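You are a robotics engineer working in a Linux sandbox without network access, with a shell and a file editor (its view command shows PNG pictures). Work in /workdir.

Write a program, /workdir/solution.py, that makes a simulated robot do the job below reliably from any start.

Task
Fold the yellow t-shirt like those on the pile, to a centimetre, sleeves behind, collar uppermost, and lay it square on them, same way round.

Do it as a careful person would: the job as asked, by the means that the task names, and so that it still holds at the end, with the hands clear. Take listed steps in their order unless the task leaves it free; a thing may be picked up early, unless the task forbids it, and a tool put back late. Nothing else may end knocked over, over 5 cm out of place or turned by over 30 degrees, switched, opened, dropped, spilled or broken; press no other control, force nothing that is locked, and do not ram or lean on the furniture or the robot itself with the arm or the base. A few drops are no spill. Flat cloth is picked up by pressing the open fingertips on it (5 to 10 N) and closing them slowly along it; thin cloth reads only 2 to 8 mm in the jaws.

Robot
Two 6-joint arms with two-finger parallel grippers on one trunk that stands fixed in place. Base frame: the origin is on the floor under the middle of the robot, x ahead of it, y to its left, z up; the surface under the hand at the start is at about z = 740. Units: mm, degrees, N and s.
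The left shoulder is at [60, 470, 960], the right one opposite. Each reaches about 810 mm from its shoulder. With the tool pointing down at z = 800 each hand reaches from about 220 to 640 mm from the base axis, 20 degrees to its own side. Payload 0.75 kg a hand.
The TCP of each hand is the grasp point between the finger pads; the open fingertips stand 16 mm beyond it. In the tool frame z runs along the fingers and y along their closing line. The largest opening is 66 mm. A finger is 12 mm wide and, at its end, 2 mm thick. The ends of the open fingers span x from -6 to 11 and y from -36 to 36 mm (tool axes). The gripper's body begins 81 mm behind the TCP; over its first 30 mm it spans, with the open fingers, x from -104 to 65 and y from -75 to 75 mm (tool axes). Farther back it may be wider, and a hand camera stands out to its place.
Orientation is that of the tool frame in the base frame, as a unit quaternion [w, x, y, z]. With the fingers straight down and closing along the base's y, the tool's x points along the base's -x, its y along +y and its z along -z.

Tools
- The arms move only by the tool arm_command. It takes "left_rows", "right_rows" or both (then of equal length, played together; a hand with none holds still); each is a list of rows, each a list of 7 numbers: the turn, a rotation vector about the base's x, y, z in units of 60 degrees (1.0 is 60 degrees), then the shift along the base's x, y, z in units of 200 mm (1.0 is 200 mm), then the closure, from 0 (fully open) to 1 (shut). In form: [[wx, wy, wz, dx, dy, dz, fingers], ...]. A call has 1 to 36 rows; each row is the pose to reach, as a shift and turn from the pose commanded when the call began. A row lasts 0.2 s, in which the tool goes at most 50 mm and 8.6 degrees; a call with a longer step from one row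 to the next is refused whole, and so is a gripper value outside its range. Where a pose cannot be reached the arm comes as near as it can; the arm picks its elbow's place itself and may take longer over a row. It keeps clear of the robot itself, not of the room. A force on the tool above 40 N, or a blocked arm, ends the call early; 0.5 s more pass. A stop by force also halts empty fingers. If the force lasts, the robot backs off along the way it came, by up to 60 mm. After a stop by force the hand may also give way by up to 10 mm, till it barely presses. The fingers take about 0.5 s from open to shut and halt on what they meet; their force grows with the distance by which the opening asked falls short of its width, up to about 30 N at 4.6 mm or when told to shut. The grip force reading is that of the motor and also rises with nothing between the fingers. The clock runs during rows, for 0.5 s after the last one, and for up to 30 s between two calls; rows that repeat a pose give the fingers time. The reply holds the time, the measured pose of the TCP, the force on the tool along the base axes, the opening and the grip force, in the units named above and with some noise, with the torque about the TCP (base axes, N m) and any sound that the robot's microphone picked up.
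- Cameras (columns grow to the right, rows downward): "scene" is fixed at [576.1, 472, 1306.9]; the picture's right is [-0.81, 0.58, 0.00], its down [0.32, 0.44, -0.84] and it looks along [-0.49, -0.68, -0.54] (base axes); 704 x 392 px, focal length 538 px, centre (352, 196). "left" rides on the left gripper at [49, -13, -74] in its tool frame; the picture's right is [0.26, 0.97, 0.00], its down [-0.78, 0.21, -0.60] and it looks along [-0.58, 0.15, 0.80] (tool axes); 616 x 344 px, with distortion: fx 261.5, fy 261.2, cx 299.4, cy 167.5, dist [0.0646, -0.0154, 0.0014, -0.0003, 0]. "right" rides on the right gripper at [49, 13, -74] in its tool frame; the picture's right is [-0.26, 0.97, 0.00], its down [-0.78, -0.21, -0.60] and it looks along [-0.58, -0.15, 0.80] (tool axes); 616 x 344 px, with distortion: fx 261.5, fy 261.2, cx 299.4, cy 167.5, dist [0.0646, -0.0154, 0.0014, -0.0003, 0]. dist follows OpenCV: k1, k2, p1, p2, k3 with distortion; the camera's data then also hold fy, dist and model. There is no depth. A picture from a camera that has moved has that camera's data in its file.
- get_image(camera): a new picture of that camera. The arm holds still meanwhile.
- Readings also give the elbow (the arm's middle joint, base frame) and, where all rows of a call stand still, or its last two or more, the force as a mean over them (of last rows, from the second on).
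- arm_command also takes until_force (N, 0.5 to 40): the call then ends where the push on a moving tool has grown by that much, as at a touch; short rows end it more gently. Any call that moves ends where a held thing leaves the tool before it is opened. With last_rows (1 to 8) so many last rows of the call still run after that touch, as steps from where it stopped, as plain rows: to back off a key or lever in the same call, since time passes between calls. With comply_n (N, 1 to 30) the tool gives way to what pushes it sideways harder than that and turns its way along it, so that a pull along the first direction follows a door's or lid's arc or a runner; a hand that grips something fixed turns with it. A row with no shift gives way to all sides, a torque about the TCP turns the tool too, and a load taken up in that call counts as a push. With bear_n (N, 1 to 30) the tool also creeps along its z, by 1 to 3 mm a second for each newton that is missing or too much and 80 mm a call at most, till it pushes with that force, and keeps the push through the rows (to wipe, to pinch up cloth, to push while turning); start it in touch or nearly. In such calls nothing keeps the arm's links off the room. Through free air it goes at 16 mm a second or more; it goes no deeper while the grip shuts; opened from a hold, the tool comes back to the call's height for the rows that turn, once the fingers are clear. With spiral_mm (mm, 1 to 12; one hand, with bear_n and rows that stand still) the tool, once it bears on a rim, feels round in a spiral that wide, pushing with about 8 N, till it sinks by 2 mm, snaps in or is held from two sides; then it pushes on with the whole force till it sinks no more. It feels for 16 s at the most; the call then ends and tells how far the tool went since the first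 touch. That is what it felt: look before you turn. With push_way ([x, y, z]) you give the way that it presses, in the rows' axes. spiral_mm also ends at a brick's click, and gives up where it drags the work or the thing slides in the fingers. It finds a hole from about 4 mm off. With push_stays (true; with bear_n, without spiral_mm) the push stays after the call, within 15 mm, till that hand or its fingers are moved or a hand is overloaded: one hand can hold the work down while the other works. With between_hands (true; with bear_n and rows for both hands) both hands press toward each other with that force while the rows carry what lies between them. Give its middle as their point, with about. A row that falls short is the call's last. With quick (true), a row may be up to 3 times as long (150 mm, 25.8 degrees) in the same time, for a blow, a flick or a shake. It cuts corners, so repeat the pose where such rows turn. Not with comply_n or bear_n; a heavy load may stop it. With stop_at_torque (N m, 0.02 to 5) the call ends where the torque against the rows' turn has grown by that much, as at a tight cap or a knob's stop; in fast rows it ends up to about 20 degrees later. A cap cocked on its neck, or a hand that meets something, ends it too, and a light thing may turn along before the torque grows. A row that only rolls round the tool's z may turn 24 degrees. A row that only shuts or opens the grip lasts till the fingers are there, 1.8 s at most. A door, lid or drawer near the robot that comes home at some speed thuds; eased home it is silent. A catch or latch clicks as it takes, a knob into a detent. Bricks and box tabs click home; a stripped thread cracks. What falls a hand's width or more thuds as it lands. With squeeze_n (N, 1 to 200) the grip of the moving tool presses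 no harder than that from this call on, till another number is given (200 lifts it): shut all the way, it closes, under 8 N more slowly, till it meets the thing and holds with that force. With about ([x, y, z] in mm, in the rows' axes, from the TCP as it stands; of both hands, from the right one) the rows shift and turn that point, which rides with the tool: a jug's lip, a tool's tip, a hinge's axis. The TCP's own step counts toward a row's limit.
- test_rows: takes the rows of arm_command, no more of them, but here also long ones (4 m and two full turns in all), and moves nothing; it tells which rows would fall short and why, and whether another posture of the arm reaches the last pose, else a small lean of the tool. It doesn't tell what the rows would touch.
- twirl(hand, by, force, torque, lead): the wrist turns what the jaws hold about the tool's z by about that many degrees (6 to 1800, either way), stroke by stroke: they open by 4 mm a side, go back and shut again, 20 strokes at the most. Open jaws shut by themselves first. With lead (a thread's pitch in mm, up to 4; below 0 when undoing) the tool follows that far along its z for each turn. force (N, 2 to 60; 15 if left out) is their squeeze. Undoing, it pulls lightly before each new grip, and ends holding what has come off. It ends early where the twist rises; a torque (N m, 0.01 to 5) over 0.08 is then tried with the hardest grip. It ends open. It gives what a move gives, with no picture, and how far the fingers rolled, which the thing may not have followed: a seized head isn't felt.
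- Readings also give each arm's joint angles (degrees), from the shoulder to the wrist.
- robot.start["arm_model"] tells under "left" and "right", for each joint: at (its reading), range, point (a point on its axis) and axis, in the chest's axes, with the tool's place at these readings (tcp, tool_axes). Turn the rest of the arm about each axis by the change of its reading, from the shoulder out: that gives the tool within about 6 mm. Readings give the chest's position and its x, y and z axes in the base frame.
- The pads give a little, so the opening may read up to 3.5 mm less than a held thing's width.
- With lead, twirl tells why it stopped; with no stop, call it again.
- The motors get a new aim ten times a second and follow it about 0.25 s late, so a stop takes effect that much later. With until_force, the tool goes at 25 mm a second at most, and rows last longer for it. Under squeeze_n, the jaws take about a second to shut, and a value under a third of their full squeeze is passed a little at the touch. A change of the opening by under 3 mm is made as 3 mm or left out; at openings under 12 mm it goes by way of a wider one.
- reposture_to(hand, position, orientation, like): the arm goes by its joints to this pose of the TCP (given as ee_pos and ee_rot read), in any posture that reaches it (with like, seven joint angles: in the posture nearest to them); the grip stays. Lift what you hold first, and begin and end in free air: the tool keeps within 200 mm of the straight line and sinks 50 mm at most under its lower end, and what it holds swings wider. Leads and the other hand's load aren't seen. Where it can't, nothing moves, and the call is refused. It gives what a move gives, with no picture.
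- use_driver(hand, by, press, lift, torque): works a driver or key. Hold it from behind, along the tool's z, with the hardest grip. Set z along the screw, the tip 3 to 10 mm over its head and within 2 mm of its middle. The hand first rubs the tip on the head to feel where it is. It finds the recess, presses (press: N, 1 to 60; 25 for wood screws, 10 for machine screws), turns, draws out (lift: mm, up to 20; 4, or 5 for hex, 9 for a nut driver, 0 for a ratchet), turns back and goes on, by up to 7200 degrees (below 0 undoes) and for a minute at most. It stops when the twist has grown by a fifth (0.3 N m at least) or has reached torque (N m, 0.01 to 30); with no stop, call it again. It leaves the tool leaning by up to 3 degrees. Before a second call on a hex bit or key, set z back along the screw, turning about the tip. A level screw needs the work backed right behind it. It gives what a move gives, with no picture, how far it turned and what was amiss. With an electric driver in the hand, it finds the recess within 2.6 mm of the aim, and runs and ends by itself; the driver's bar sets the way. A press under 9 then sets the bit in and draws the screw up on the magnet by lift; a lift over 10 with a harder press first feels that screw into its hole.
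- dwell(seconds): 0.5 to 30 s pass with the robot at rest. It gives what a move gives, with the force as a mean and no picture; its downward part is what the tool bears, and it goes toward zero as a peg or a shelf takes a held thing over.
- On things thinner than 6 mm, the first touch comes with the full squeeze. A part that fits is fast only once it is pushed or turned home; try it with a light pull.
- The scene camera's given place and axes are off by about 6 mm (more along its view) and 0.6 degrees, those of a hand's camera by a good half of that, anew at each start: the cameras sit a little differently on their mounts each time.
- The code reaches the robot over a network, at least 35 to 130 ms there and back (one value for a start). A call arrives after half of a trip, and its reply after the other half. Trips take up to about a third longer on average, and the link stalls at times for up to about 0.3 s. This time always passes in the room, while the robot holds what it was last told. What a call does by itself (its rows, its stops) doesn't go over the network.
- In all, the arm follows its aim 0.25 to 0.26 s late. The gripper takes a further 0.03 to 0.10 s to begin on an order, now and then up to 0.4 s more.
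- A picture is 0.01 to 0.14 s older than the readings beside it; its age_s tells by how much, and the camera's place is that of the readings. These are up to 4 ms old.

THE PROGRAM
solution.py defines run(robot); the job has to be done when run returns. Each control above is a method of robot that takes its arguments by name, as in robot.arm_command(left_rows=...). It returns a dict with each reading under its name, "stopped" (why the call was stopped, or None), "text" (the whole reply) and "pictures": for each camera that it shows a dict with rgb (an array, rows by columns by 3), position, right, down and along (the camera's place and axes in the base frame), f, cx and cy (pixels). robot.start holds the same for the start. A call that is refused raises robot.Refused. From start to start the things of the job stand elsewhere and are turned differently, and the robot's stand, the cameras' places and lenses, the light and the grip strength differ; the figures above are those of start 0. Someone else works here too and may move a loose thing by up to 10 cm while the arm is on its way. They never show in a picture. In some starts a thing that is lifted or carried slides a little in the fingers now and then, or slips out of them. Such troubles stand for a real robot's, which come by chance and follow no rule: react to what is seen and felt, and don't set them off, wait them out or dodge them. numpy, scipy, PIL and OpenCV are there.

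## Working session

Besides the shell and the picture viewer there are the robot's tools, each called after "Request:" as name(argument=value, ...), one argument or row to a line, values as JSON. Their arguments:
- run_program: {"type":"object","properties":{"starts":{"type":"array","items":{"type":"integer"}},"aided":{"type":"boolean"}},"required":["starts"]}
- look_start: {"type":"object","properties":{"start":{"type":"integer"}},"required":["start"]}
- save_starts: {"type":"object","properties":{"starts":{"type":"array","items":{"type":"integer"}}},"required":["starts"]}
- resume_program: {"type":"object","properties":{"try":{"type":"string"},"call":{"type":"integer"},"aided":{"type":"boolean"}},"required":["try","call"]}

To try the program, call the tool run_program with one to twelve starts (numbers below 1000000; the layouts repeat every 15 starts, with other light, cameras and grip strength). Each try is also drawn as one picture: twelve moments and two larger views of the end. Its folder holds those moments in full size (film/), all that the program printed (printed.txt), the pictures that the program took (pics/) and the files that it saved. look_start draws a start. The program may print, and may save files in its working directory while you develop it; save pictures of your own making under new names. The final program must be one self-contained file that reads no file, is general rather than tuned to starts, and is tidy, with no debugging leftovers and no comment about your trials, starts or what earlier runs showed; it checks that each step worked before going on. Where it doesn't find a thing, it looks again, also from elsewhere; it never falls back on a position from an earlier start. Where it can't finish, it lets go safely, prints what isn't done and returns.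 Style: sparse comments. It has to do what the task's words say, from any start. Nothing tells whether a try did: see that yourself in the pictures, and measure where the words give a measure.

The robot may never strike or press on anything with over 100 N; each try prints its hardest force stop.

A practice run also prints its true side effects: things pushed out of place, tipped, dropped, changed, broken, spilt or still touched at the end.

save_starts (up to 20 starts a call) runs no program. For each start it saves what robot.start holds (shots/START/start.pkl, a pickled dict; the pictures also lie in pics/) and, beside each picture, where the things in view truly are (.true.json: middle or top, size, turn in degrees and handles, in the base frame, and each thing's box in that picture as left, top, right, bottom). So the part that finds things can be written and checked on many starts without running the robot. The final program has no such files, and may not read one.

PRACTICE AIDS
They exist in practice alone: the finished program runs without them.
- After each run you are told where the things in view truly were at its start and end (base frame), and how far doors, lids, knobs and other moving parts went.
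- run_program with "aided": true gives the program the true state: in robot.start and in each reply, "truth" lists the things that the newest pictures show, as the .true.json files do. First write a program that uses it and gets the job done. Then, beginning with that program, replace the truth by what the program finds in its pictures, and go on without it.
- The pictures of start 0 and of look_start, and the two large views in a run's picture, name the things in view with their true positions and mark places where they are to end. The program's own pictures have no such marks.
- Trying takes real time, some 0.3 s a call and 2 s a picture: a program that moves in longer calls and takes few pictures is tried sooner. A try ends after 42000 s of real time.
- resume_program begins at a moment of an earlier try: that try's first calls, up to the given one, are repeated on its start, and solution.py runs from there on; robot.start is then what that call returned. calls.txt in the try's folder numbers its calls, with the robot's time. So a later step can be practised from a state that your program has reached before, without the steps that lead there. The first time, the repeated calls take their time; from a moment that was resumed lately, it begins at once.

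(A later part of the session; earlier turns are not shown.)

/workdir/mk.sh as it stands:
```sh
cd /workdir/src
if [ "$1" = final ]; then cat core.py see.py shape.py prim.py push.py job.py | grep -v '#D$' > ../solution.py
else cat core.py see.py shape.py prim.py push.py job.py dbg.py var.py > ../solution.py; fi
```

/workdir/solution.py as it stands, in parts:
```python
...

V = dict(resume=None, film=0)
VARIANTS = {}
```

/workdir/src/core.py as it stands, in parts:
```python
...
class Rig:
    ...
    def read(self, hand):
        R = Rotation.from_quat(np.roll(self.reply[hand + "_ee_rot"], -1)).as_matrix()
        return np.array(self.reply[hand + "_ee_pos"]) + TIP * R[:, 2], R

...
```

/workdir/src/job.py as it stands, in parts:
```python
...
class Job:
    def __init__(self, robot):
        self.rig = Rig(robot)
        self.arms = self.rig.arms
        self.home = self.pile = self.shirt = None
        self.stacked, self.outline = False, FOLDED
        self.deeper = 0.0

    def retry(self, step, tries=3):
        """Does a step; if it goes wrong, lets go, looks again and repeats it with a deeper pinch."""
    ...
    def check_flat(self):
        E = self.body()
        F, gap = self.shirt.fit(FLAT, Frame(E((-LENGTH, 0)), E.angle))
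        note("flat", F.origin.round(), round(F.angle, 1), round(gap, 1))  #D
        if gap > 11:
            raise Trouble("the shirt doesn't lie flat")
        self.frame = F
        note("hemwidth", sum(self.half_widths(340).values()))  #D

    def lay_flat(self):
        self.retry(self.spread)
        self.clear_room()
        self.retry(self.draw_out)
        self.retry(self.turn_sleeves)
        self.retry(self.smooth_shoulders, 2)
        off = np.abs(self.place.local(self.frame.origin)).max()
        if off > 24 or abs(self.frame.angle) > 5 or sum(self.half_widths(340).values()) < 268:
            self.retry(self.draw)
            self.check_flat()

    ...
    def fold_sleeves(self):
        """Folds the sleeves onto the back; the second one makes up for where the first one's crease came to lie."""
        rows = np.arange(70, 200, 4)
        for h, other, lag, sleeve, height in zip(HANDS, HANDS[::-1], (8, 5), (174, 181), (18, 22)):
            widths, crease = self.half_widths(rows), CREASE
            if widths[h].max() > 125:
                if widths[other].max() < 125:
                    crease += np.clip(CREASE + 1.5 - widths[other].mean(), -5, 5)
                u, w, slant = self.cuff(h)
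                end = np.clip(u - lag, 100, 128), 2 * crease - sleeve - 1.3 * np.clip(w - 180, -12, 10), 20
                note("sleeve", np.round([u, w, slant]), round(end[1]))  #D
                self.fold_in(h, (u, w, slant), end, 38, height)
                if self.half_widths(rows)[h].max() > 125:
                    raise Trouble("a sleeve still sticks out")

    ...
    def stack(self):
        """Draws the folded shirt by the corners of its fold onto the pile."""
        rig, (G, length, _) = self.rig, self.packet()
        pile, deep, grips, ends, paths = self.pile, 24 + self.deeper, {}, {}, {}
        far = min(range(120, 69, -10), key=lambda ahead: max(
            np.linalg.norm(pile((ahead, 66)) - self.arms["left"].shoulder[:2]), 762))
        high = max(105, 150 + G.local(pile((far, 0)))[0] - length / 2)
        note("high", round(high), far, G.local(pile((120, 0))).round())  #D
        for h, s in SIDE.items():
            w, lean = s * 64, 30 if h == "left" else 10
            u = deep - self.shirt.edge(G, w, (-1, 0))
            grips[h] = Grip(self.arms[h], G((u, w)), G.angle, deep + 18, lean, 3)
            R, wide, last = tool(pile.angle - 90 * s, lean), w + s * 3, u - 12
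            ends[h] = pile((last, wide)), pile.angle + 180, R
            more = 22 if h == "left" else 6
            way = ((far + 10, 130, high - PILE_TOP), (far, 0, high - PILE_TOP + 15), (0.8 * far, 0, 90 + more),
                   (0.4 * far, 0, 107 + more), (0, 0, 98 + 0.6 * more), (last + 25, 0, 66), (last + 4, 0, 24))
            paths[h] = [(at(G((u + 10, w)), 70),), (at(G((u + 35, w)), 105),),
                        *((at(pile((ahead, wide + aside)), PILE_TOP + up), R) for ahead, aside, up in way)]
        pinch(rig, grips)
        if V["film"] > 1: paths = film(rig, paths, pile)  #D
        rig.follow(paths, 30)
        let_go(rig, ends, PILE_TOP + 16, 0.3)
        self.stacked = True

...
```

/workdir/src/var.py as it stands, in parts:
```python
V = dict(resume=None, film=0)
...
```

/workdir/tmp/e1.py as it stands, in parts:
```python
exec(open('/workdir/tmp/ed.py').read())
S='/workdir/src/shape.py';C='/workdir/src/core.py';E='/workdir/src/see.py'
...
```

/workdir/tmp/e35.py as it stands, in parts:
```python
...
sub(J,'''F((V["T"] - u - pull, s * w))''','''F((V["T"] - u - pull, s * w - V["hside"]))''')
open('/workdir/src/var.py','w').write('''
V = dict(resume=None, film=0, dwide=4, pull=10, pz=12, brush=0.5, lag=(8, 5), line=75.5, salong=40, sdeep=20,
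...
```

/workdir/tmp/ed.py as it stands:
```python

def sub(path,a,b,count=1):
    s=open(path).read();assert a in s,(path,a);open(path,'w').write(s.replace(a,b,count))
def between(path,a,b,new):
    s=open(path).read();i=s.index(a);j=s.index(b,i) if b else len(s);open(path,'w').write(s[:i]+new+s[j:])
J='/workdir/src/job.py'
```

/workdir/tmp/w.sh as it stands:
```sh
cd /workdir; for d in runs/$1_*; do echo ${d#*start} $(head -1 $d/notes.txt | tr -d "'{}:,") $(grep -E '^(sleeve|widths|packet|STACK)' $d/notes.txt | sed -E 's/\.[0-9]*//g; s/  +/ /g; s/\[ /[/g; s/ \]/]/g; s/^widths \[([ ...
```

View /workdir/tmp/a.png

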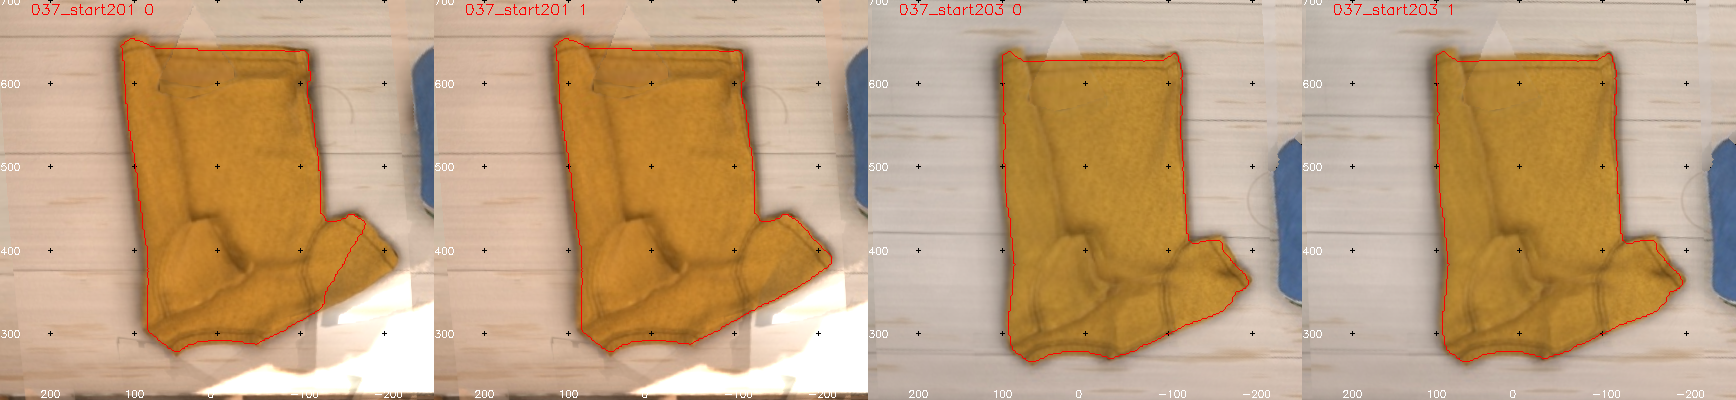

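```bash
cd /workdir; ls runs/037_start205 | head -20; cat runs/037_start205/printed.txt; for r in 155 156 161; do echo == $r; cat runs/033_start$r/printed.txt | head; grep -E '^(flat|STACK|cuffs|hemwidth)' runs/033_start$r/notes.txt | cut -c1-110; done; grep -hE '^(TRUE|BOX|STACK)' runs/03[45]_*/notes.txt | head -12 | cut -c1-220; sh tmp/w.sh 037
```

```text
cal.pkl
calls.txt
film
film.png
log.pkl
notes.txt
pics
printed.txt
solution.py
The shirt on the pile measures 194 by 169 mm; it is 1 mm off the pile's middle and turned by 1 degrees.
Not done: it isn't within a centimetre of the others' size
== 155
smooth_shoulders: the shirt's body doesn't lie open and face down
smooth_shoulders: the shirt's body doesn't lie open and face down
lay_flat: smooth_shoulders failed
The shirt on the pile measures 185 by 165 mm; it is 9 mm off the pile's middle and turned by 4 degrees.
Not done: it isn't within a centimetre of the others' size
cuffs [(array([346.,  81.]), -142, 42), (array([427., -87.]), 17, 62)]
cuffs [(array([348., 213.]), -177, 62), (array([ 366., -181.]), 3, 62)]
flat [267.  19.] 0.8 1.5
STACK [ 1. -9.] 185 165 [ 348. -216.] 12.2 0.0
== 156
spread: the shirt's body doesn't lie open and face down
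spread: the shirt's body doesn't lie open and face down
spread: the shirt's body doesn't lie open and face down
lay_flat: spread failed
spread: the shirt's body doesn't lie open and face down
spread: the shirt's body doesn't lie open and face down
draw_out: the shirt's body doesn't lie open and face down
draw_out: the shirt's body doesn't lie open and face down
draw_out: the shirt's body doesn't lie open and face down
lay_flat: draw_out failed
cuffs [(array([390., 241.]), -128, 42), (array([502., 104.]), 30, 62)]
cuffs [(array([300., 111.]), 173, 62), (array([ 282., -199.]), 12, 42)]
cuffs [(array([314., 199.]), 179, 62), (array([ 323., -197.]), 7, 42)]
cuffs [(array([308., 217.]), 180, 62), (array([ 319., -159.]), 22, 42)]
cuffs [(array([298., 231.]), -179, 62), (array([ 326., -161.]), 24, 42)]
cuffs [(array([314., 223.]), -180, 62), (array([ 331., -158.]), 25, 42)]
== 161
smooth_shoulders: the shirt's body doesn't lie open and face down
smooth_shoulders: the shirt's body doesn't lie open and face down
lay_flat: smooth_shoulders failed
The shirt on the pile measures 195 by 189 mm; it is 5 mm off the pile's middle and turned by 1 degrees.
cuffs [(array([365., 127.]), -149, 42), (array([420., -50.]), 9, 62)]
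cuffs [(array([351., 213.]), -178, 62), (array([ 367., -179.]), 2, 62)]
flat [269.  17.] 0.7 5.3
STACK [-3. -3.] 195 189 [ 431. -221.] 27.4 232.0
STACK [ 1. -6.] 199 171 [ 355. -233.] 9.9 0.0
TRUE slab z 791 corners [[84, -99], [88, 81], [-95, 84], [-102, -77]] own [[75, 15], [46, -29], [15, -14], [41, -36]] neck [97, -3] top 832
BOX u -104.0 104.0 w -99.0 89.0 slab2 [0. 0.]
STACK [5. 5.] 196 178 [ 404. -241.] 25.3 124.0
TRUE slab z 791 corners [[87, -97], [91, 100], [-93, 90], [-90, -80]] own [[59, 56], [55, -69], [40, 16], [32, -9]] neck [105, 11] top 837
BOX u -102.0 101.0 w -103.0 93.0 slab2 [0. 0.]
STACK [-3.  5.] 198 197 [ 337. -270.] 19.5 312.0
TRUE slab z 791 corners [[83, -82], [78, 102], [-97, 92], [-104, -77]] own [[43, 34], [52, -53], [-17, -40], [49, -19]] neck [96, 14] top 830
BOX u -95.0 111.0 w -99.0 108.0 slab2 [0. 0.]
STACK [1. 4.] 192 194 [ 333. -246.] 10.7 248.0
TRUE slab z 791 corners [[85, -93], [70, 102], [-99, 88], [-99, -84]] own [[50, 17], [58, -69], [17, 8], [-15, 9]] neck [93, 9] top 837
BOX u -94.0 107.0 w -95.0 105.0 slab2 [0. 0.]
198 s [125 184 15] -23 (78 79 80 82 86 87) s [123 176 16] -20 (78 81 80 82 86 87|77 78 75 77 81 82) (69 77 79 87 97 101|86 82 76 68 55 34) P199x173 P199x174 S198x183
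199 s [121 179 16] -17 (80 81 77 78 79 79) s [120 182 20] -26 (74 77 75 76 79 77|83 84 80 83 98 130) (78 80 79 83 88 91|79 81 78 75 70 64) P192x170 P187x161 S199x179
200 s [124 184 19] -23 (75 80 76 77 77 78) s [128 171 23] -9 (71 78 76 77 77 78|82 81 83 84 86 93) (76 80 78 75 62 55|77 77 79 80 80 86) P191x175 P191x173 S195x180
201 s [130 182 19] -21 (78 74 73 76 81 83) s [141 149 50] 1 (78 74 73 76 82 81|83 78 70 71 129 86) (79 72 76 79 84 87|83 78 70 60 66 67) P192x177 P194x176 S195x194
202 s [123 185 15] -24 (82 75 77 77 80 81) s [122 178 28] -17 (80 77 77 77 78 81|87 84 84 86 91 92) (85 81 80 77 66 59|82 80 81 86 90 94) P198x176 P197x176 S195x179
203 s [125 185 22] -24 (77 74 72 79 80 79) s [132 172 20] -4 (77 74 72 79 78 79|87 87 87 88 91 92) (83 78 78 76 67 61|86 83 83 85 88 88) P194x196 P195x194 S197x207
204 s [121 179 15] -17 (82 75 77 81 96 129) s [127 179 28] -18 (80 75 77 81 96 128|77 78 76 78 84 86) (83 76 78 79 74 70|75 77 78 80 88 92) P188x174 S191x190
205 s [122 183 19] -21 (74 76 75 77 78 78) s [123 177 28] -14 (76 79 77 79 78 78|79 77 78 78 111 135) (79 82 81 85 89 91|77 78 75 73 67 60) P194x166 S194x169
206 s [123 185 13] -25 (80 76 74 78 98 126) s [122 179 25] -17 (80 76 72 78 98 127|77 81 83 87 89 91) (79 77 78 81 80 76|85 80 81 80 81 83) P204x178 P202x177 S198x185
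207 s [130 179 16] -16 (87 83 85 88 92 94) s [122 184 22] -39 (89 89 87 90 94 96|70 66 67 65 73 75) (78 78 78 79 80 82|79 79 80 76 67 57) P196x172 S190x179
208 s [120 182 19] -20 (80 79 77 79 81 80) s [122 169 16] -7 (80 79 78 80 81 80|88 85 86 85 87 86) (87 85 80 79 70 64|77 81 79 80 83 83) P196x182 P198x181 S196x183
209 s [129 185 17] -24 (81 82 78 81 80 81) s [122 176 27] -21 (75 76 76 79 80 81|80 82 79 81 115 132) (76 78 80 84 89 96|79 81 77 73 62 54) P184x167 P185x167 S192x177
```

```bash
cd /workdir; cat tmp/topv.py; python tmp/topv.py $(cd runs; ls -d 037_*)
```

```text
exec(open('/workdir/tmp/show.py').read().split("if __name__")[0])
ims=[]
for run in sys.argv[1:]:
    L,V=load(run);t,n,l=[m for m in marks(run) if m[0]=='STACK'][-1];v=[float(x) for x in re.findall(r'-?\d+\.?\d*',l)];F=S.Frame(v[4:6],v[6])
    W=[v for v in V if n-3<=v.n<=n+1 and v.camera=='right'];g=S.Grid((-135,-135),(135,135),1.15);g2=S.Grid((-135,-135),(135,135),1.15);g2.xy=F(g.xy)
    im,px=annotate(mosaic(S,W,g2,75),g,None,f'{run[9:]} {v[2]:.0f}x{v[3]:.0f}');cv2.rectangle(im,px([99.5,90]),px([-99.5,-90]),(255,0,0));ims.append(im)
sheet(ims,6,'/workdir/tmp/a.png')
```

View /workdir/tmp/a.png

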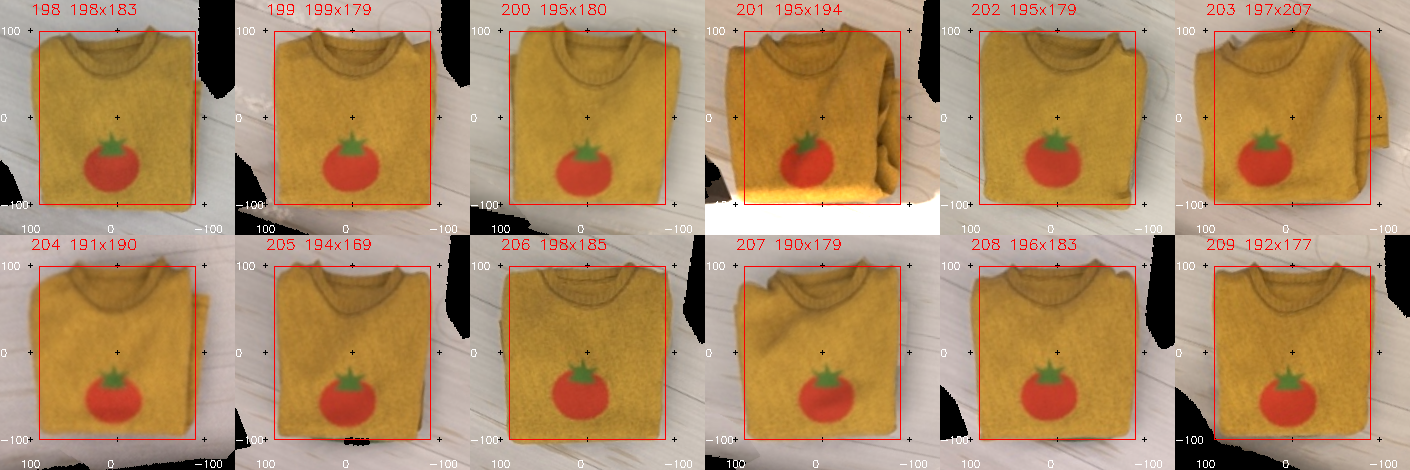

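```bash
cd /workdir; cat > tmp/e2.py <<'E'
exec(open('/workdir/tmp/ed.py').read())
sub(J,"        self.deeper = 0.0\n\n","        self.deeper = self.leeway = 0.0\n\n")
sub(J,"        if gap > 11:\n","        if gap > self.leeway:\n")
sub(J,"    def lay_flat(self):\n","    def lay_flat(self):\n        self.leeway = 11 if self.deeper > 4 else 6\n")
sub(J,"end = np.clip(u - lag, 100, 128), 2 * crease - sleeve - 1.3 * np.clip(w - 180, -12, 10), 20",
      "end = np.clip(u - lag, 100, 128), min(2 * crease - sleeve - 1.3 * min(w - 180, 10), -10), 20")
sub(J,"lean), w + s * 3, u - 12","lean), w + s * V['wide'], u - 12")
E
python tmp/e2.py
for r in 205 204 199; do echo == $r; grep -B12 -A1 -E '^high' runs/037_start$r/notes.txt | cut -c1-150 | grep -E '^(\[|pile seen|packet|high)' | tail -7; done
```

```text
== 205
[150] t=277.2 r=3 rows=2 | l [ 323  371 1042] F[2 0 0] o66.0 | r [ 357 -273 1110] F[-7 -5 -6] o66.0
pile seen [ 437. -219.] 21 1.3 1.0
[152] t=280.3 r=7 rows=10 | l [ 515  272 1056] F[-13   5  -7] o66.0 | r [ 566 -262 1004] F[-6 -2 -1] o66.0
[155] t=283.6 r=7 rows=12 | l [ 360   18 1032] F[ 10 -12   5] o66.0 | r [ 495 -298 1066] F[14  4  6] o66.0
packet [543.  31.] 13 6 L 194 W 166 [91.  94.5 91.5] [102.5  91.   98.5] [84.  82.5 79.5 85.  82.5] [84.  83.5 84.  84.5 80. ]
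high 105 120 [ -44. -203.]
[158] t=287.1 r=9 rows=11 | l [447  80 883] F[ 1 -1  3] o41.5 | r [468 -55 874] F[0 0 2] o42.2
== 204
[164] t=307.4 r=3 rows=2 | l [ 337  374 1040] F[ 2 -1  0] o66.0 | r [ 283 -260 1119] F[-5 -5 -4] o65.9
pile seen [ 339. -215.] -6 1.2 1.0
[166] t=310.9 r=8 rows=12 | l [ 523  250 1053] F[-11   5  -7] o66.0 | r [ 541 -264 1027] F[-12  -4  -6] o65.9
[169] t=314.0 r=8 rows=12 | l [ 346    3 1041] F[ 1 -2  3] o66.0 | r [ 463 -309 1071] F[11  4  5] o65.9
packet [549.  20.] 4 3 L 188 W 174 [89.5 91.5 90. ] [100.5  88.5  92. ] [85.  85.  85.  88.5 90.5] [87.  87.  87.5 87.5 89. ]
high 105 120 [-112. -240.]
[172] t=317.5 r=9 rows=11 | l [463  74 880] F[1 0 4] o41.6 | r [464 -59 875] F[-8 -7  0] o42.0
== 199
[132] t=243.4 r=2 rows=2 | l [ 332  385 1042] F[ 2 -2  1] o66.0 | r [ 292 -298 1113] F[-3 -1 -1] o66.0
pile seen [ 340. -268.] 19 1.0 1.0
[134] t=246.7 r=7 rows=12 | l [ 526  273 1053] F[-10   4  -5] o66.0 | r [ 575 -260 1005] F[-12  -3  -5] o66.0
[137] t=249.8 r=7 rows=12 | l [ 364   17 1035] F[-4  3 -3] o66.0 | r [ 503 -291 1068] F[13  6  5] o66.0
packet [548.  33.] 9 5 L 187 W 161 [93.  92.  92.5] [92.5 89.5 95. ] [79.  79.  82.5 84.  78.5] [82.5 80.  78.5 79.  81. ]
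high 105 120 [-134. -245.]
[140] t=253.2 r=7 rows=11 | l [453  88 878] F[0 0 3] o42.1 | r [469 -33 876] F[-9 -8  0] o42.1
```

```bash
cd /workdir; cat > src/var.py <<'E'


V = dict(resume=None, film=0, wide=3)
VARIANTS = {205: dict(resume=("037_start205", "look stack check_stack"), frame=((250, 25), 6), pile=((437, -219), 21), wide=13),
            204: dict(resume=("037_start204", "look stack check_stack"), frame=((250, 15), 3), pile=((339, -215), -6), wide=-5)}
E
sh mk.sh; sed -n 155,159p runs/037_start205/calls.txt | cut -c1-100
```

```text
155 283.6 s arm_command
156 283.6 s get_image
157 283.7 s get_image
158 287.1 s arm_command
159 288.3 s arm_command
```

Request:
resume_program(
  try="037_start205",
  call=157,
)

```text
start 205: the program ran to its end; ended at 317 s after 18 calls; force stops 0; side effects: tee pile was pushed out of place; picture: runs/038_start205/film.png
truly, at the start (base frame, mm): small yellow t-shirt middle [425.0, -96.0, 763.0], its own corners (two of the hem, then the upper outer ends) [[334.0, -102.0, 742.0], [394.0, -171.0, 755.0], [466.0, -192.0, 751.0], [406.0, 9.0, 741.0]], the middle of its top edge [525.0, -146.0, 754.0], 24% lying open; folded small t-shirt middle [504.0, -377.0, 791.0], turned -88.0 degrees; folded small t-shirt middle [505.0, -371.0, 770.0], turned -87.0 degrees; folded small t-shirt middle [500.0, -378.0, 750.0], turned -90.0 degrees
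truly, at the end (base frame, mm): small yellow t-shirt middle [422.0, -217.0, 815.0], its own corners (two of the hem, then the upper outer ends) [[470.0, -137.0, 808.0], [489.0, -220.0, 811.0], [426.0, -244.0, 807.0], [475.0, -229.0, 830.0]], the middle of its top edge [517.0, -182.0, 803.0], 28% lying open; folded small t-shirt middle [434.0, -218.0, 791.0], turned -68.0 degrees; folded small t-shirt middle [431.0, -214.0, 770.0], turned -68.0 degrees; folded small t-shirt middle [429.0, -220.0, 750.0], turned -70.0 degrees
The shirt on the pile measures 194 by 171 mm; it is 7 mm off the pile's middle and turned by 0 degrees.
```

```bash
cd /workdir; python - <<'E'
exec(open('/workdir/tmp/ed.py').read())
sub(J,"s * V['wide']","s * 3")
open('/workdir/src/var.py','w').write('\n\nV = dict(resume=None, film=0)\nVARIANTS = {}\n')
E
sh mk.sh; cp -r src old/src039; python tmp/dry.py 1 7 2>&1 | tail -8
```

```text
== 1 (544, -160, 12)
 clear:r(559,-228,9) clear:r(566,-325,2) fetch:r(554,-284,29) fetch:r(499,-194,22) fetch:r(504,-205,26) fetch:r(498,-193,27)The shirt on the pile measures 186 by 167 mm; it is 1 mm off the pile's middle and turned by 0 degrees.
Not done: it isn't within a centimetre of the others' size
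 retur:r(551,-171,13) t=288
== 7 (444, -279, 27)
 clear:r(439,-265,12) clear:r(427,-345,-19) fetch:r(431,-328,-9) fetch:r(421,-236,24)The shirt on the pile measures 186 by 168 mm; it is 0 mm off the pile's middle and turned by 0 degrees.
Not done: it isn't within a centimetre of the others' size
 retur:r(436,-271,22) t=264
```

Request:
run_program(
  starts=[210,211,212,213,214,215,216,217,218,219,220,221],
)

```text
start 210: the program ran to its end; ended at 699 s after 361 calls; force stops 0; side effects: none; picture: runs/039_start210/film.png
truly, at the start (base frame, mm): small yellow t-shirt middle [336.0, 7.0, 763.0], its own corners (two of the hem, then the upper outer ends) [[245.0, 19.0, 742.0], [291.0, -60.0, 755.0], [357.0, -94.0, 751.0], [338.0, 115.0, 741.0]], the middle of its top edge [425.0, -61.0, 754.0], 24% lying open; folded small t-shirt middle [333.0, -369.0, 791.0], turned -93.0 degrees; folded small t-shirt middle [335.0, -364.0, 770.0], turned -92.0 degrees; folded small t-shirt middle [328.0, -370.0, 750.0], turned -94.0 degrees
truly, at the end (base frame, mm): small yellow t-shirt middle [448.0, 5.0, 745.0], its own corners (two of the hem, then the upper outer ends) [[627.0, 162.0, 752.0], [619.0, -116.0, 741.0], [378.0, -219.0, 746.0], [325.0, 203.0, 746.0]], the middle of its top edge [299.0, 1.0, 742.0], 85% lying open; folded small t-shirt middle [333.0, -369.0, 791.0], turned -93.0 degrees; folded small t-shirt middle [335.0, -364.0, 770.0], turned -92.0 degrees; folded small t-shirt middle [328.0, -370.0, 750.0], turned -94.0 degrees
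smooth_shoulders: the shirt doesn't lie flat
smooth_shoulders: the shirt doesn't lie flat
lay_flat: smooth_shoulders failed
smooth_shoulders: the shirt doesn't lie flat
smooth_shoulders: the shirt doesn't lie flat
lay_flat: smooth_shoulders failed
smooth_shoulders: the shirt doesn't lie flat
lay_flat: the shirt doesn't lie flat
Not done: lay_flat failed

start 211: the program ran to its end; ended at 374 s after 194 calls; force stops 0; side effects: none; picture: runs/039_start211/film.png
truly, at the start (base frame, mm): small yellow t-shirt middle [391.0, 152.0, 763.0], its own corners (two of the hem, then the upper outer ends) [[305.0, 124.0, 742.0], [381.0, 72.0, 755.0], [456.0, 70.0, 751.0], [347.0, 250.0, 741.0]], the middle of its top edge [501.0, 129.0, 754.0], 24% lying open; folded small t-shirt middle [544.0, -160.0, 791.0], turned -78.0 degrees; folded small t-shirt middle [544.0, -151.0, 770.0], turned -77.0 degrees; folded small t-shirt middle [540.0, -159.0, 750.0], turned -80.0 degrees
truly, at the end (base frame, mm): small yellow t-shirt middle [544.0, -181.0, 814.0], its own corners (two of the hem, then the upper outer ends) [[605.0, -114.0, 807.0], [599.0, -183.0, 814.0], [556.0, -226.0, 809.0], [582.0, -190.0, 828.0]], the middle of its top edge [642.0, -141.0, 802.0], 30% lying open; folded small t-shirt middle [548.0, -177.0, 791.0], turned -72.0 degrees; folded small t-shirt middle [549.0, -172.0, 770.0], turned -71.0 degrees; folded small t-shirt middle [544.0, -174.0, 750.0], turned -74.0 degrees
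turn_sleeves: the left hand caught no cloth
The shirt on the pile measures 194 by 174 mm; it is 1 mm off the pile's middle and turned by 1 degrees.

start 212: the program ran to its end; ended at 384 s after 194 calls; force stops 0; side effects: none; picture: runs/039_start212/film.png
truly, at the start (base frame, mm): small yellow t-shirt middle [317.0, 79.0, 763.0], its own corners (two of the hem, then the upper outer ends) [[234.0, 42.0, 742.0], [315.0, -1.0, 755.0], [390.0, 4.0, 751.0], [263.0, 172.0, 741.0]], the middle of its top edge [429.0, 68.0, 754.0], 24% lying open; folded small t-shirt middle [425.0, -164.0, 791.0], turned -88.0 degrees; folded small t-shirt middle [426.0, -157.0, 770.0], turned -87.0 degrees; folded small t-shirt middle [421.0, -165.0, 750.0], turned -90.0 degrees; shallow washing basket middle [670.0, 545.0, 767.0], turned -84.0 degrees
truly, at the end (base frame, mm): small yellow t-shirt middle [411.0, -155.0, 813.0], its own corners (two of the hem, then the upper outer ends) [[473.0, -91.0, 807.0], [452.0, -178.0, 808.0], [487.0, -187.0, 802.0], [458.0, -174.0, 819.0]], the middle of its top edge [523.0, -134.0, 800.0], 33% lying open; folded small t-shirt middle [420.0, -159.0, 791.0], turned -88.0 degrees; folded small t-shirt middle [423.0, -157.0, 770.0], turned -87.0 degrees; folded small t-shirt middle [419.0, -160.0, 750.0], turned -89.0 degrees
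The shirt on the pile measures 200 by 186 mm; it is 8 mm off the pile's middle and turned by 2 degrees.

start 213: the program ran to its end; ended at 373 s after 199 calls; force stops 0; side effects: none; picture: runs/039_start213/film.png
truly, at the start (base frame, mm): small yellow t-shirt middle [419.0, 7.0, 763.0], its own corners (two of the hem, then the upper outer ends) [[330.0, 26.0, 742.0], [369.0, -57.0, 755.0], [433.0, -96.0, 751.0], [430.0, 114.0, 741.0]], the middle of its top edge [503.0, -68.0, 754.0], 24% lying open; folded small t-shirt middle [420.0, -316.0, 791.0], turned -106.0 degrees; folded small t-shirt middle [419.0, -312.0, 770.0], turned -105.0 degrees; folded small t-shirt middle [412.0, -317.0, 750.0], turned -107.0 degrees
truly, at the end (base frame, mm): small yellow t-shirt middle [410.0, -310.0, 813.0], its own corners (two of the hem, then the upper outer ends) [[484.0, -280.0, 809.0], [451.0, -414.0, 813.0], [429.0, -323.0, 805.0], [471.0, -335.0, 819.0]], the middle of its top edge [519.0, -307.0, 796.0], 33% lying open; folded small t-shirt middle [413.0, -318.0, 791.0], turned -99.0 degrees; folded small t-shirt middle [416.0, -317.0, 770.0], turned -98.0 degrees; folded small t-shirt middle [411.0, -315.0, 750.0], turned -99.0 degrees
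turn_sleeves: the left hand caught no cloth
The shirt on the pile measures 194 by 194 mm; it is 6 mm off the pile's middle and turned by 6 degrees.
Not done: it isn't within a centimetre of the others' size

start 214: the program ran to its end; ended at 349 s after 190 calls; force stops 1, the hardest at 40 N; side effects: none; picture: runs/039_start214/film.png
truly, at the start (base frame, mm): small yellow t-shirt middle [433.0, -40.0, 763.0], its own corners (two of the hem, then the upper outer ends) [[350.0, -76.0, 742.0], [430.0, -120.0, 755.0], [505.0, -115.0, 751.0], [379.0, 53.0, 741.0]], the middle of its top edge [545.0, -51.0, 754.0], 24% lying open; folded small t-shirt middle [380.0, -416.0, 791.0], turned -84.0 degrees; folded small t-shirt middle [381.0, -408.0, 770.0], turned -83.0 degrees; folded small t-shirt middle [376.0, -415.0, 750.0], turned -86.0 degrees
truly, at the end (base frame, mm): small yellow t-shirt middle [369.0, -425.0, 812.0], its own corners (two of the hem, then the upper outer ends) [[415.0, -364.0, 817.0], [427.0, -435.0, 809.0], [419.0, -398.0, 806.0], [433.0, -448.0, 816.0]], the middle of its top edge [474.0, -411.0, 803.0], 31% lying open; folded small t-shirt middle [379.0, -425.0, 791.0], turned -84.0 degrees; folded small t-shirt middle [379.0, -417.0, 770.0], turned -82.0 degrees; folded small t-shirt middle [376.0, -418.0, 750.0], turned -84.0 degrees
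The shirt on the pile measures 199 by 177 mm; it is 2 mm off the pile's middle and turned by 1 degrees.

start 215: the program ran to its end; ended at 394 s after 198 calls; force stops 0; side effects: none; picture: runs/039_start215/film.png
truly, at the start (base frame, mm): small yellow t-shirt middle [381.0, -5.0, 763.0], its own corners (two of the hem, then the upper outer ends) [[290.0, -11.0, 742.0], [351.0, -79.0, 755.0], [423.0, -100.0, 751.0], [361.0, 101.0, 741.0]], the middle of its top edge [482.0, -53.0, 754.0], 24% lying open; folded small t-shirt middle [326.0, -330.0, 791.0], turned -77.0 degrees; folded small t-shirt middle [325.0, -321.0, 770.0], turned -76.0 degrees; folded small t-shirt middle [321.0, -329.0, 750.0], turned -79.0 degrees
truly, at the end (base frame, mm): small yellow t-shirt middle [329.0, -341.0, 814.0], its own corners (two of the hem, then the upper outer ends) [[393.0, -278.0, 807.0], [403.0, -400.0, 810.0], [326.0, -416.0, 810.0], [337.0, -320.0, 808.0]], the middle of its top edge [435.0, -329.0, 803.0], 33% lying open; folded small t-shirt middle [338.0, -338.0, 791.0], turned -80.0 degrees; folded small t-shirt middle [337.0, -330.0, 770.0], turned -79.0 degrees; folded small t-shirt middle [337.0, -328.0, 750.0], turned -80.0 degrees
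fold_hem: the right hand caught no cloth
The shirt on the pile measures 196 by 188 mm; it is 3 mm off the pile's middle and turned by 1 degrees.

start 216: the program ran to its end; ended at 304 s after 153 calls; force stops 0; side effects: none; picture: runs/039_start216/film.png
truly, at the start (base frame, mm): small yellow t-shirt middle [433.0, 173.0, 763.0], its own corners (two of the hem, then the upper outer ends) [[346.0, 148.0, 742.0], [419.0, 94.0, 755.0], [494.0, 89.0, 751.0], [392.0, 272.0, 741.0]], the middle of its top edge [542.0, 146.0, 754.0], 24% lying open; folded small t-shirt middle [506.0, -248.0, 791.0], turned -62.0 degrees; folded small t-shirt middle [503.0, -244.0, 770.0], turned -61.0 degrees; folded small t-shirt middle [501.0, -251.0, 750.0], turned -64.0 degrees
truly, at the end (base frame, mm): small yellow t-shirt middle [480.0, -259.0, 813.0], its own corners (two of the hem, then the upper outer ends) [[529.0, -187.0, 808.0], [562.0, -285.0, 808.0], [488.0, -289.0, 805.0], [521.0, -266.0, 817.0]], the middle of its top edge [577.0, -215.0, 803.0], 32% lying open; folded small t-shirt middle [489.0, -254.0, 791.0], turned -62.0 degrees; folded small t-shirt middle [490.0, -255.0, 770.0], turned -62.0 degrees; folded small t-shirt middle [489.0, -254.0, 750.0], turned -63.0 degrees
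The shirt on the pile measures 192 by 182 mm; it is 3 mm off the pile's middle and turned by 1 degrees.

start 217: the program ran to its end; ended at 327 s after 165 calls; force stops 0; side effects: none; picture: runs/039_start217/film.png
truly, at the start (base frame, mm): small yellow t-shirt middle [352.0, -69.0, 763.0], its own corners (two of the hem, then the upper outer ends) [[262.0, -82.0, 742.0], [328.0, -146.0, 755.0], [401.0, -161.0, 751.0], [324.0, 35.0, 741.0]], the middle of its top edge [457.0, -110.0, 754.0], 24% lying open; folded small t-shirt middle [444.0, -279.0, 791.0], turned -63.0 degrees; folded small t-shirt middle [441.0, -275.0, 770.0], turned -62.0 degrees; folded small t-shirt middle [439.0, -281.0, 750.0], turned -64.0 degrees
truly, at the end (base frame, mm): small yellow t-shirt middle [426.0, -284.0, 811.0], its own corners (two of the hem, then the upper outer ends) [[479.0, -213.0, 808.0], [509.0, -321.0, 811.0], [440.0, -238.0, 807.0], [485.0, -302.0, 812.0]], the middle of its top edge [519.0, -230.0, 803.0], 32% lying open; folded small t-shirt middle [435.0, -275.0, 791.0], turned -65.0 degrees; folded small t-shirt middle [438.0, -272.0, 770.0], turned -66.0 degrees; folded small t-shirt middle [436.0, -274.0, 750.0], turned -67.0 degrees
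The shirt on the pile measures 202 by 184 mm; it is 7 mm off the pile's middle and turned by 0 degrees.

start 218: the program ran to its end; ended at 430 s after 222 calls; force stops 0; side effects: none; picture: runs/039_start218/film.png
truly, at the start (base frame, mm): small yellow t-shirt middle [403.0, -7.0, 763.0], its own corners (two of the hem, then the upper outer ends) [[312.0, -12.0, 742.0], [371.0, -82.0, 755.0], [443.0, -103.0, 751.0], [384.0, 99.0, 741.0]], the middle of its top edge [503.0, -58.0, 754.0], 24% lying open; folded small t-shirt middle [436.0, -234.0, 791.0], turned -99.0 degrees; folded small t-shirt middle [437.0, -229.0, 770.0], turned -97.0 degrees; folded small t-shirt middle [430.0, -234.0, 750.0], turned -100.0 degrees
truly, at the end (base frame, mm): small yellow t-shirt middle [427.0, -230.0, 813.0], its own corners (two of the hem, then the upper outer ends) [[492.0, -202.0, 807.0], [470.0, -278.0, 809.0], [430.0, -269.0, 806.0], [481.0, -247.0, 820.0]], the middle of its top edge [537.0, -225.0, 802.0], 32% lying open; folded small t-shirt middle [439.0, -230.0, 791.0], turned -89.0 degrees; folded small t-shirt middle [440.0, -230.0, 770.0], turned -88.0 degrees; folded small t-shirt middle [437.0, -231.0, 750.0], turned -90.0 degrees
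smooth_shoulders: the shirt doesn't lie flat
The shirt on the pile measures 202 by 183 mm; it is 4 mm off the pile's middle and turned by 1 degrees.

start 219: the program ran to its end; ended at 378 s after 191 calls; force stops 0; side effects: none; picture: runs/039_start219/film.png
truly, at the start (base frame, mm): small yellow t-shirt middle [350.0, 28.0, 763.0], its own corners (two of the hem, then the upper outer ends) [[259.0, 19.0, 742.0], [322.0, -47.0, 755.0], [395.0, -65.0, 751.0], [327.0, 133.0, 741.0]], the middle of its top edge [453.0, -17.0, 754.0], 24% lying open; folded small t-shirt middle [341.0, -170.0, 791.0], turned -106.0 degrees; folded small t-shirt middle [341.0, -166.0, 770.0], turned -105.0 degrees; folded small t-shirt middle [334.0, -170.0, 750.0], turned -107.0 degrees
truly, at the end (base frame, mm): small yellow t-shirt middle [339.0, -170.0, 812.0], its own corners (two of the hem, then the upper outer ends) [[417.0, -126.0, 810.0], [396.0, -246.0, 810.0], [374.0, -173.0, 806.0], [379.0, -207.0, 817.0]], the middle of its top edge [444.0, -177.0, 802.0], 33% lying open; folded small t-shirt middle [346.0, -167.0, 791.0], turned -93.0 degrees; folded small t-shirt middle [346.0, -168.0, 770.0], turned -95.0 degrees; folded small t-shirt middle [344.0, -170.0, 750.0], turned -96.0 degrees
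The shirt on the pile measures 198 by 192 mm; it is 4 mm off the pile's middle and turned by 2 degrees.
Not done: it isn't within a centimetre of the others' size

start 220: the program ran to its end; ended at 318 s after 163 calls; force stops 0; side effects: none; picture: runs/039_start220/film.png
truly, at the start (base frame, mm): small yellow t-shirt middle [425.0, -96.0, 763.0], its own corners (two of the hem, then the upper outer ends) [[334.0, -102.0, 742.0], [394.0, -171.0, 755.0], [466.0, -192.0, 751.0], [406.0, 9.0, 741.0]], the middle of its top edge [525.0, -146.0, 754.0], 24% lying open; folded small t-shirt middle [504.0, -377.0, 791.0], turned -88.0 degrees; folded small t-shirt middle [505.0, -371.0, 770.0], turned -87.0 degrees; folded small t-shirt middle [500.0, -379.0, 750.0], turned -90.0 degrees
truly, at the end (base frame, mm): small yellow t-shirt middle [497.0, -381.0, 814.0], its own corners (two of the hem, then the upper outer ends) [[566.0, -338.0, 807.0], [559.0, -408.0, 807.0], [514.0, -351.0, 805.0], [522.0, -413.0, 817.0]], the middle of its top edge [602.0, -368.0, 803.0], 28% lying open; folded small t-shirt middle [503.0, -385.0, 791.0], turned -88.0 degrees; folded small t-shirt middle [505.0, -380.0, 770.0], turned -87.0 degrees; folded small t-shirt middle [501.0, -380.0, 750.0], turned -88.0 degrees
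The shirt on the pile measures 196 by 165 mm; it is 6 mm off the pile's middle and turned by 2 degrees.
Not done: it isn't within a centimetre of the others' size

start 221: the program ran to its end; ended at 333 s after 169 calls; force stops 0; side effects: none; picture: runs/039_start221/film.png
truly, at the start (base frame, mm): small yellow t-shirt middle [390.0, 34.0, 763.0], its own corners (two of the hem, then the upper outer ends) [[299.0, 42.0, 742.0], [348.0, -35.0, 755.0], [416.0, -67.0, 751.0], [387.0, 141.0, 741.0]], the middle of its top edge [482.0, -31.0, 754.0], 24% lying open; folded small t-shirt middle [472.0, -287.0, 791.0], turned -59.0 degrees; folded small t-shirt middle [468.0, -286.0, 770.0], turned -58.0 degrees; folded small t-shirt middle [467.0, -293.0, 750.0], turned -61.0 degrees
truly, at the end (base frame, mm): small yellow t-shirt middle [463.0, -295.0, 813.0], its own corners (two of the hem, then the upper outer ends) [[520.0, -225.0, 809.0], [547.0, -343.0, 807.0], [465.0, -325.0, 806.0], [520.0, -299.0, 818.0]], the middle of its top edge [561.0, -258.0, 803.0], 32% lying open; folded small t-shirt middle [471.0, -290.0, 791.0], turned -70.0 degrees; folded small t-shirt middle [473.0, -287.0, 770.0], turned -71.0 degrees; folded small t-shirt middle [471.0, -287.0, 750.0], turned -71.0 degrees
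The shirt on the pile measures 198 by 182 mm; it is 3 mm off the pile's middle and turned by 1 degrees.
```

```bash
cd /workdir; sh tmp/w.sh 039; grep -E '^(hem |flat|short|hemwidth|cuffs|cal|place|look)' runs/039_start210/notes.txt | cut -c1-100; grep -B1 -A1 STOPPED runs/039_start214/notes.txt | cut -c1-200; python tmp/show.py 6 1.7 hem,flat 039_start210
```

```text
210
211 s [127 178 20] -16 (77 82 79 83 85 90) s [120 186 22] -35 (73 80 79 83 86 88|81 80 79 79 123 104) (79 82 79 84 84 85|75 78 79 78 76 69) P189x170 S194x174
212 s [130 183 17] -22 (80 80 80 82 88 92) s [118 178 24] -23 (76 78 80 82 87 91|81 79 77 77 117 109) (74 74 77 81 87 91|87 83 81 78 73 70) P201x172 P202x172 S200x186
213 s [122 178 10] -16 (84 79 78 81 82 83) s [118 175 12] -18 (80 79 78 81 82 83|75 76 79 80 89 100) (83 81 81 82 83 83|74 78 79 72 52 48) P198x175 P195x177 S194x194
214 s [121 183 21] -22 (81 79 78 78 84 114) s [121 180 23] -24 (77 77 76 78 84 112|83 80 77 78 105 131) (76 78 81 82 98 125|83 79 75 72 66 58) (78 77 77 80 81 80|74 73 71 70 66 62) P193x166 P196x162 S199x177
215 s [128 186 19] -26 (84 75 77 80 83 85) s [122 172 26] -10 (86 77 79 82 83 83|77 80 82 83 94 104) (81 76 76 79 65 58|80 81 83 84 88 89) P196x185 S196x188
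216 s [119 179 22] -17 (81 80 76 77 78 79) s [123 171 15] -11 (81 80 76 77 78 79|82 83 80 80 81 83) P193x185 P192x185 S192x182
217 s [122 180 23] -18 (75 71 77 76 80 82) s [123 183 25] -19 (71 71 77 78 80 80|84 82 82 85 89 93) (69 73 82 88 96 100|88 84 77 68 53 35) P200x178 P198x178 S202x184
218 s [127 183 15] -22 (86 81 81 83 87 87) s [123 177 19] -24 (80 79 79 83 87 87|81 80 78 80 86 94) (80 76 75 79 84 83|81 83 82 80 69 54) P198x176 P199x176 S202x183
219 s [122 179 18] -17 (79 78 79 80 83 85) s [128 178 24] -19 (78 78 77 78 83 85|90 90 86 89 92 97) (88 85 79 73 57 40|79 83 84 88 95 98) P196x189 P196x190 S198x192
220 s [124 181 15] -20 (76 79 77 78 81 82) s [117 178 30] -20 (76 79 80 80 81 82|70 73 74 77 85 92) (69 74 77 82 87 90|78 81 78 75 68 55) P197x166 P197x165 S196x165
221 s [122 178 14] -15 (79 77 74 79 83 83) s [124 179 30] -18 (77 77 76 79 83 83|76 77 78 76 80 80) P189x177 P190x178 S198x182
cal [653, 655]
place 25
cuffs [(array([320.,  99.]), -150, 42), (array([368., -80.]), 6, 62)]
hem [544.  25.] 0.3 1.6 0.0
hem [544.  25.] 0.3 1.6 0.0
hem [651.  27.] -0.3 1.6 0.0
hem [651.  27.] -0.3 1.6 0.0
hem [627.  41.] 3.6 0.9 0.0
short 5 [62. 55.]
hem [625.  42.] 3.9 7.4 0.0
short 3 [21.  8.]
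hem [623.  38.] 10.5 10.2 0.0
short 1 [-2. 14.]
hem [623.  38.] 10.5 10.2 0.0
flat [242.  -9.] 8.9 8.2
hem [623.  37.] 10.5 10.4 0.0
short 5 [-3. 15.]
hem [621.  30.] 7.5 8.6 0.0
short 3 [ 2. 12.]
hem [621.  30.] 7.5 8.6 0.0
flat [240.  -2.] 5.8 6.8
cuffs [(array([335., 205.]), -176, 62), (array([ 362., -181.]), 4, 62)]
hem [582.  31.] 2.8 1.9 0.0
hem [582.  31.] 2.8 1.9 0.0
hem [655.  27.] 1.6 1.5 0.0
hem [655.  27.] 1.6 1.5 0.0
hem [655.  27.] 1.6 1.5 0.0
short 5 [39.  8.]
hem [650.  26.] 5.2 3.1 0.0
short 3 [30. 12.]
hem [649.  30.] 8.1 3.2 0.0
short 1 [32. 16.]
hem [647.  31.] 9.9 3.4 0.0
flat [273. -30.] 9.7 8.8
hem [647.  31.] 9.8 3.5 0.0
short 5 [33. 22.]
hem [619.   1.] -4.5 2.0 0.0
short 3 [61. 23.]
hem [618.   4.] 2.4 4.4 0.0
short 1 [33. 13.]
hem [620.  10.] 4.2 4.5 0.0
flat [241. -21.] 5.7 7.9
cuffs [(array([339., 205.]), -179, 62), (array([ 344., -185.]), 1, 62)]
hem [586.  32.] 3.0 1.8 0.0
hem [586.  32.] 3.0 1.8 0.0
hem [650.  29.] 1.9 2.0 0.0
hem [650.  29.] 1.9 2.0 0.0
hem [650.  29.] 1.9 2.0 0.0
short 5 [39.  8.]
hem [648.  28.] 3.2 2.7 0.0
short 3 [37.  5.]
hem [644.  33.] 7.0 3.2 0.0
short 1 [35. 13.]
hem [639.  36.] 12.6 4.9 0.0
flat [270. -44.] 12.8 11.1
hem [639.  37.] 12.8 4.9 0.0
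short 5 [38. 25.]
hem [636.  30.] 12.8 3.9 0.0
short 3 [38. 21.]
hem [633.  16.] 9.2 5.1 0.0
short 1 [43.  9.]
hem [628.  24.] 16.1 4.8 0.0
flat [268. -88.] 18.3 9.2
hemwidth 271.0
hem [628.  24.] 16.1 4.8 0.0
hem [633.  22.] 1.2 4.0 0.0
hem [633.  22.] 1.2 4.0 0.0
flat [274. -42.] 12.9 15.1
[130] t=243.3 r=3 rows=12 | l [644 141 870] F[1 0 2] o45.8 | r [655 -39 780] F[-6 -3  2] o46.4
   STOPPED stopped in row 3 (right hand): the force on the tool passed its limit at 40 N (the readings are from after the stop); the commanded pose is now the measured one
[131] t=246.9 r=8 rows=15 | l [ 288  329 1081] F[ 5 -3  1] o63.8 | r [ 297 -314 1091] F[6 2 2] o66.1
```

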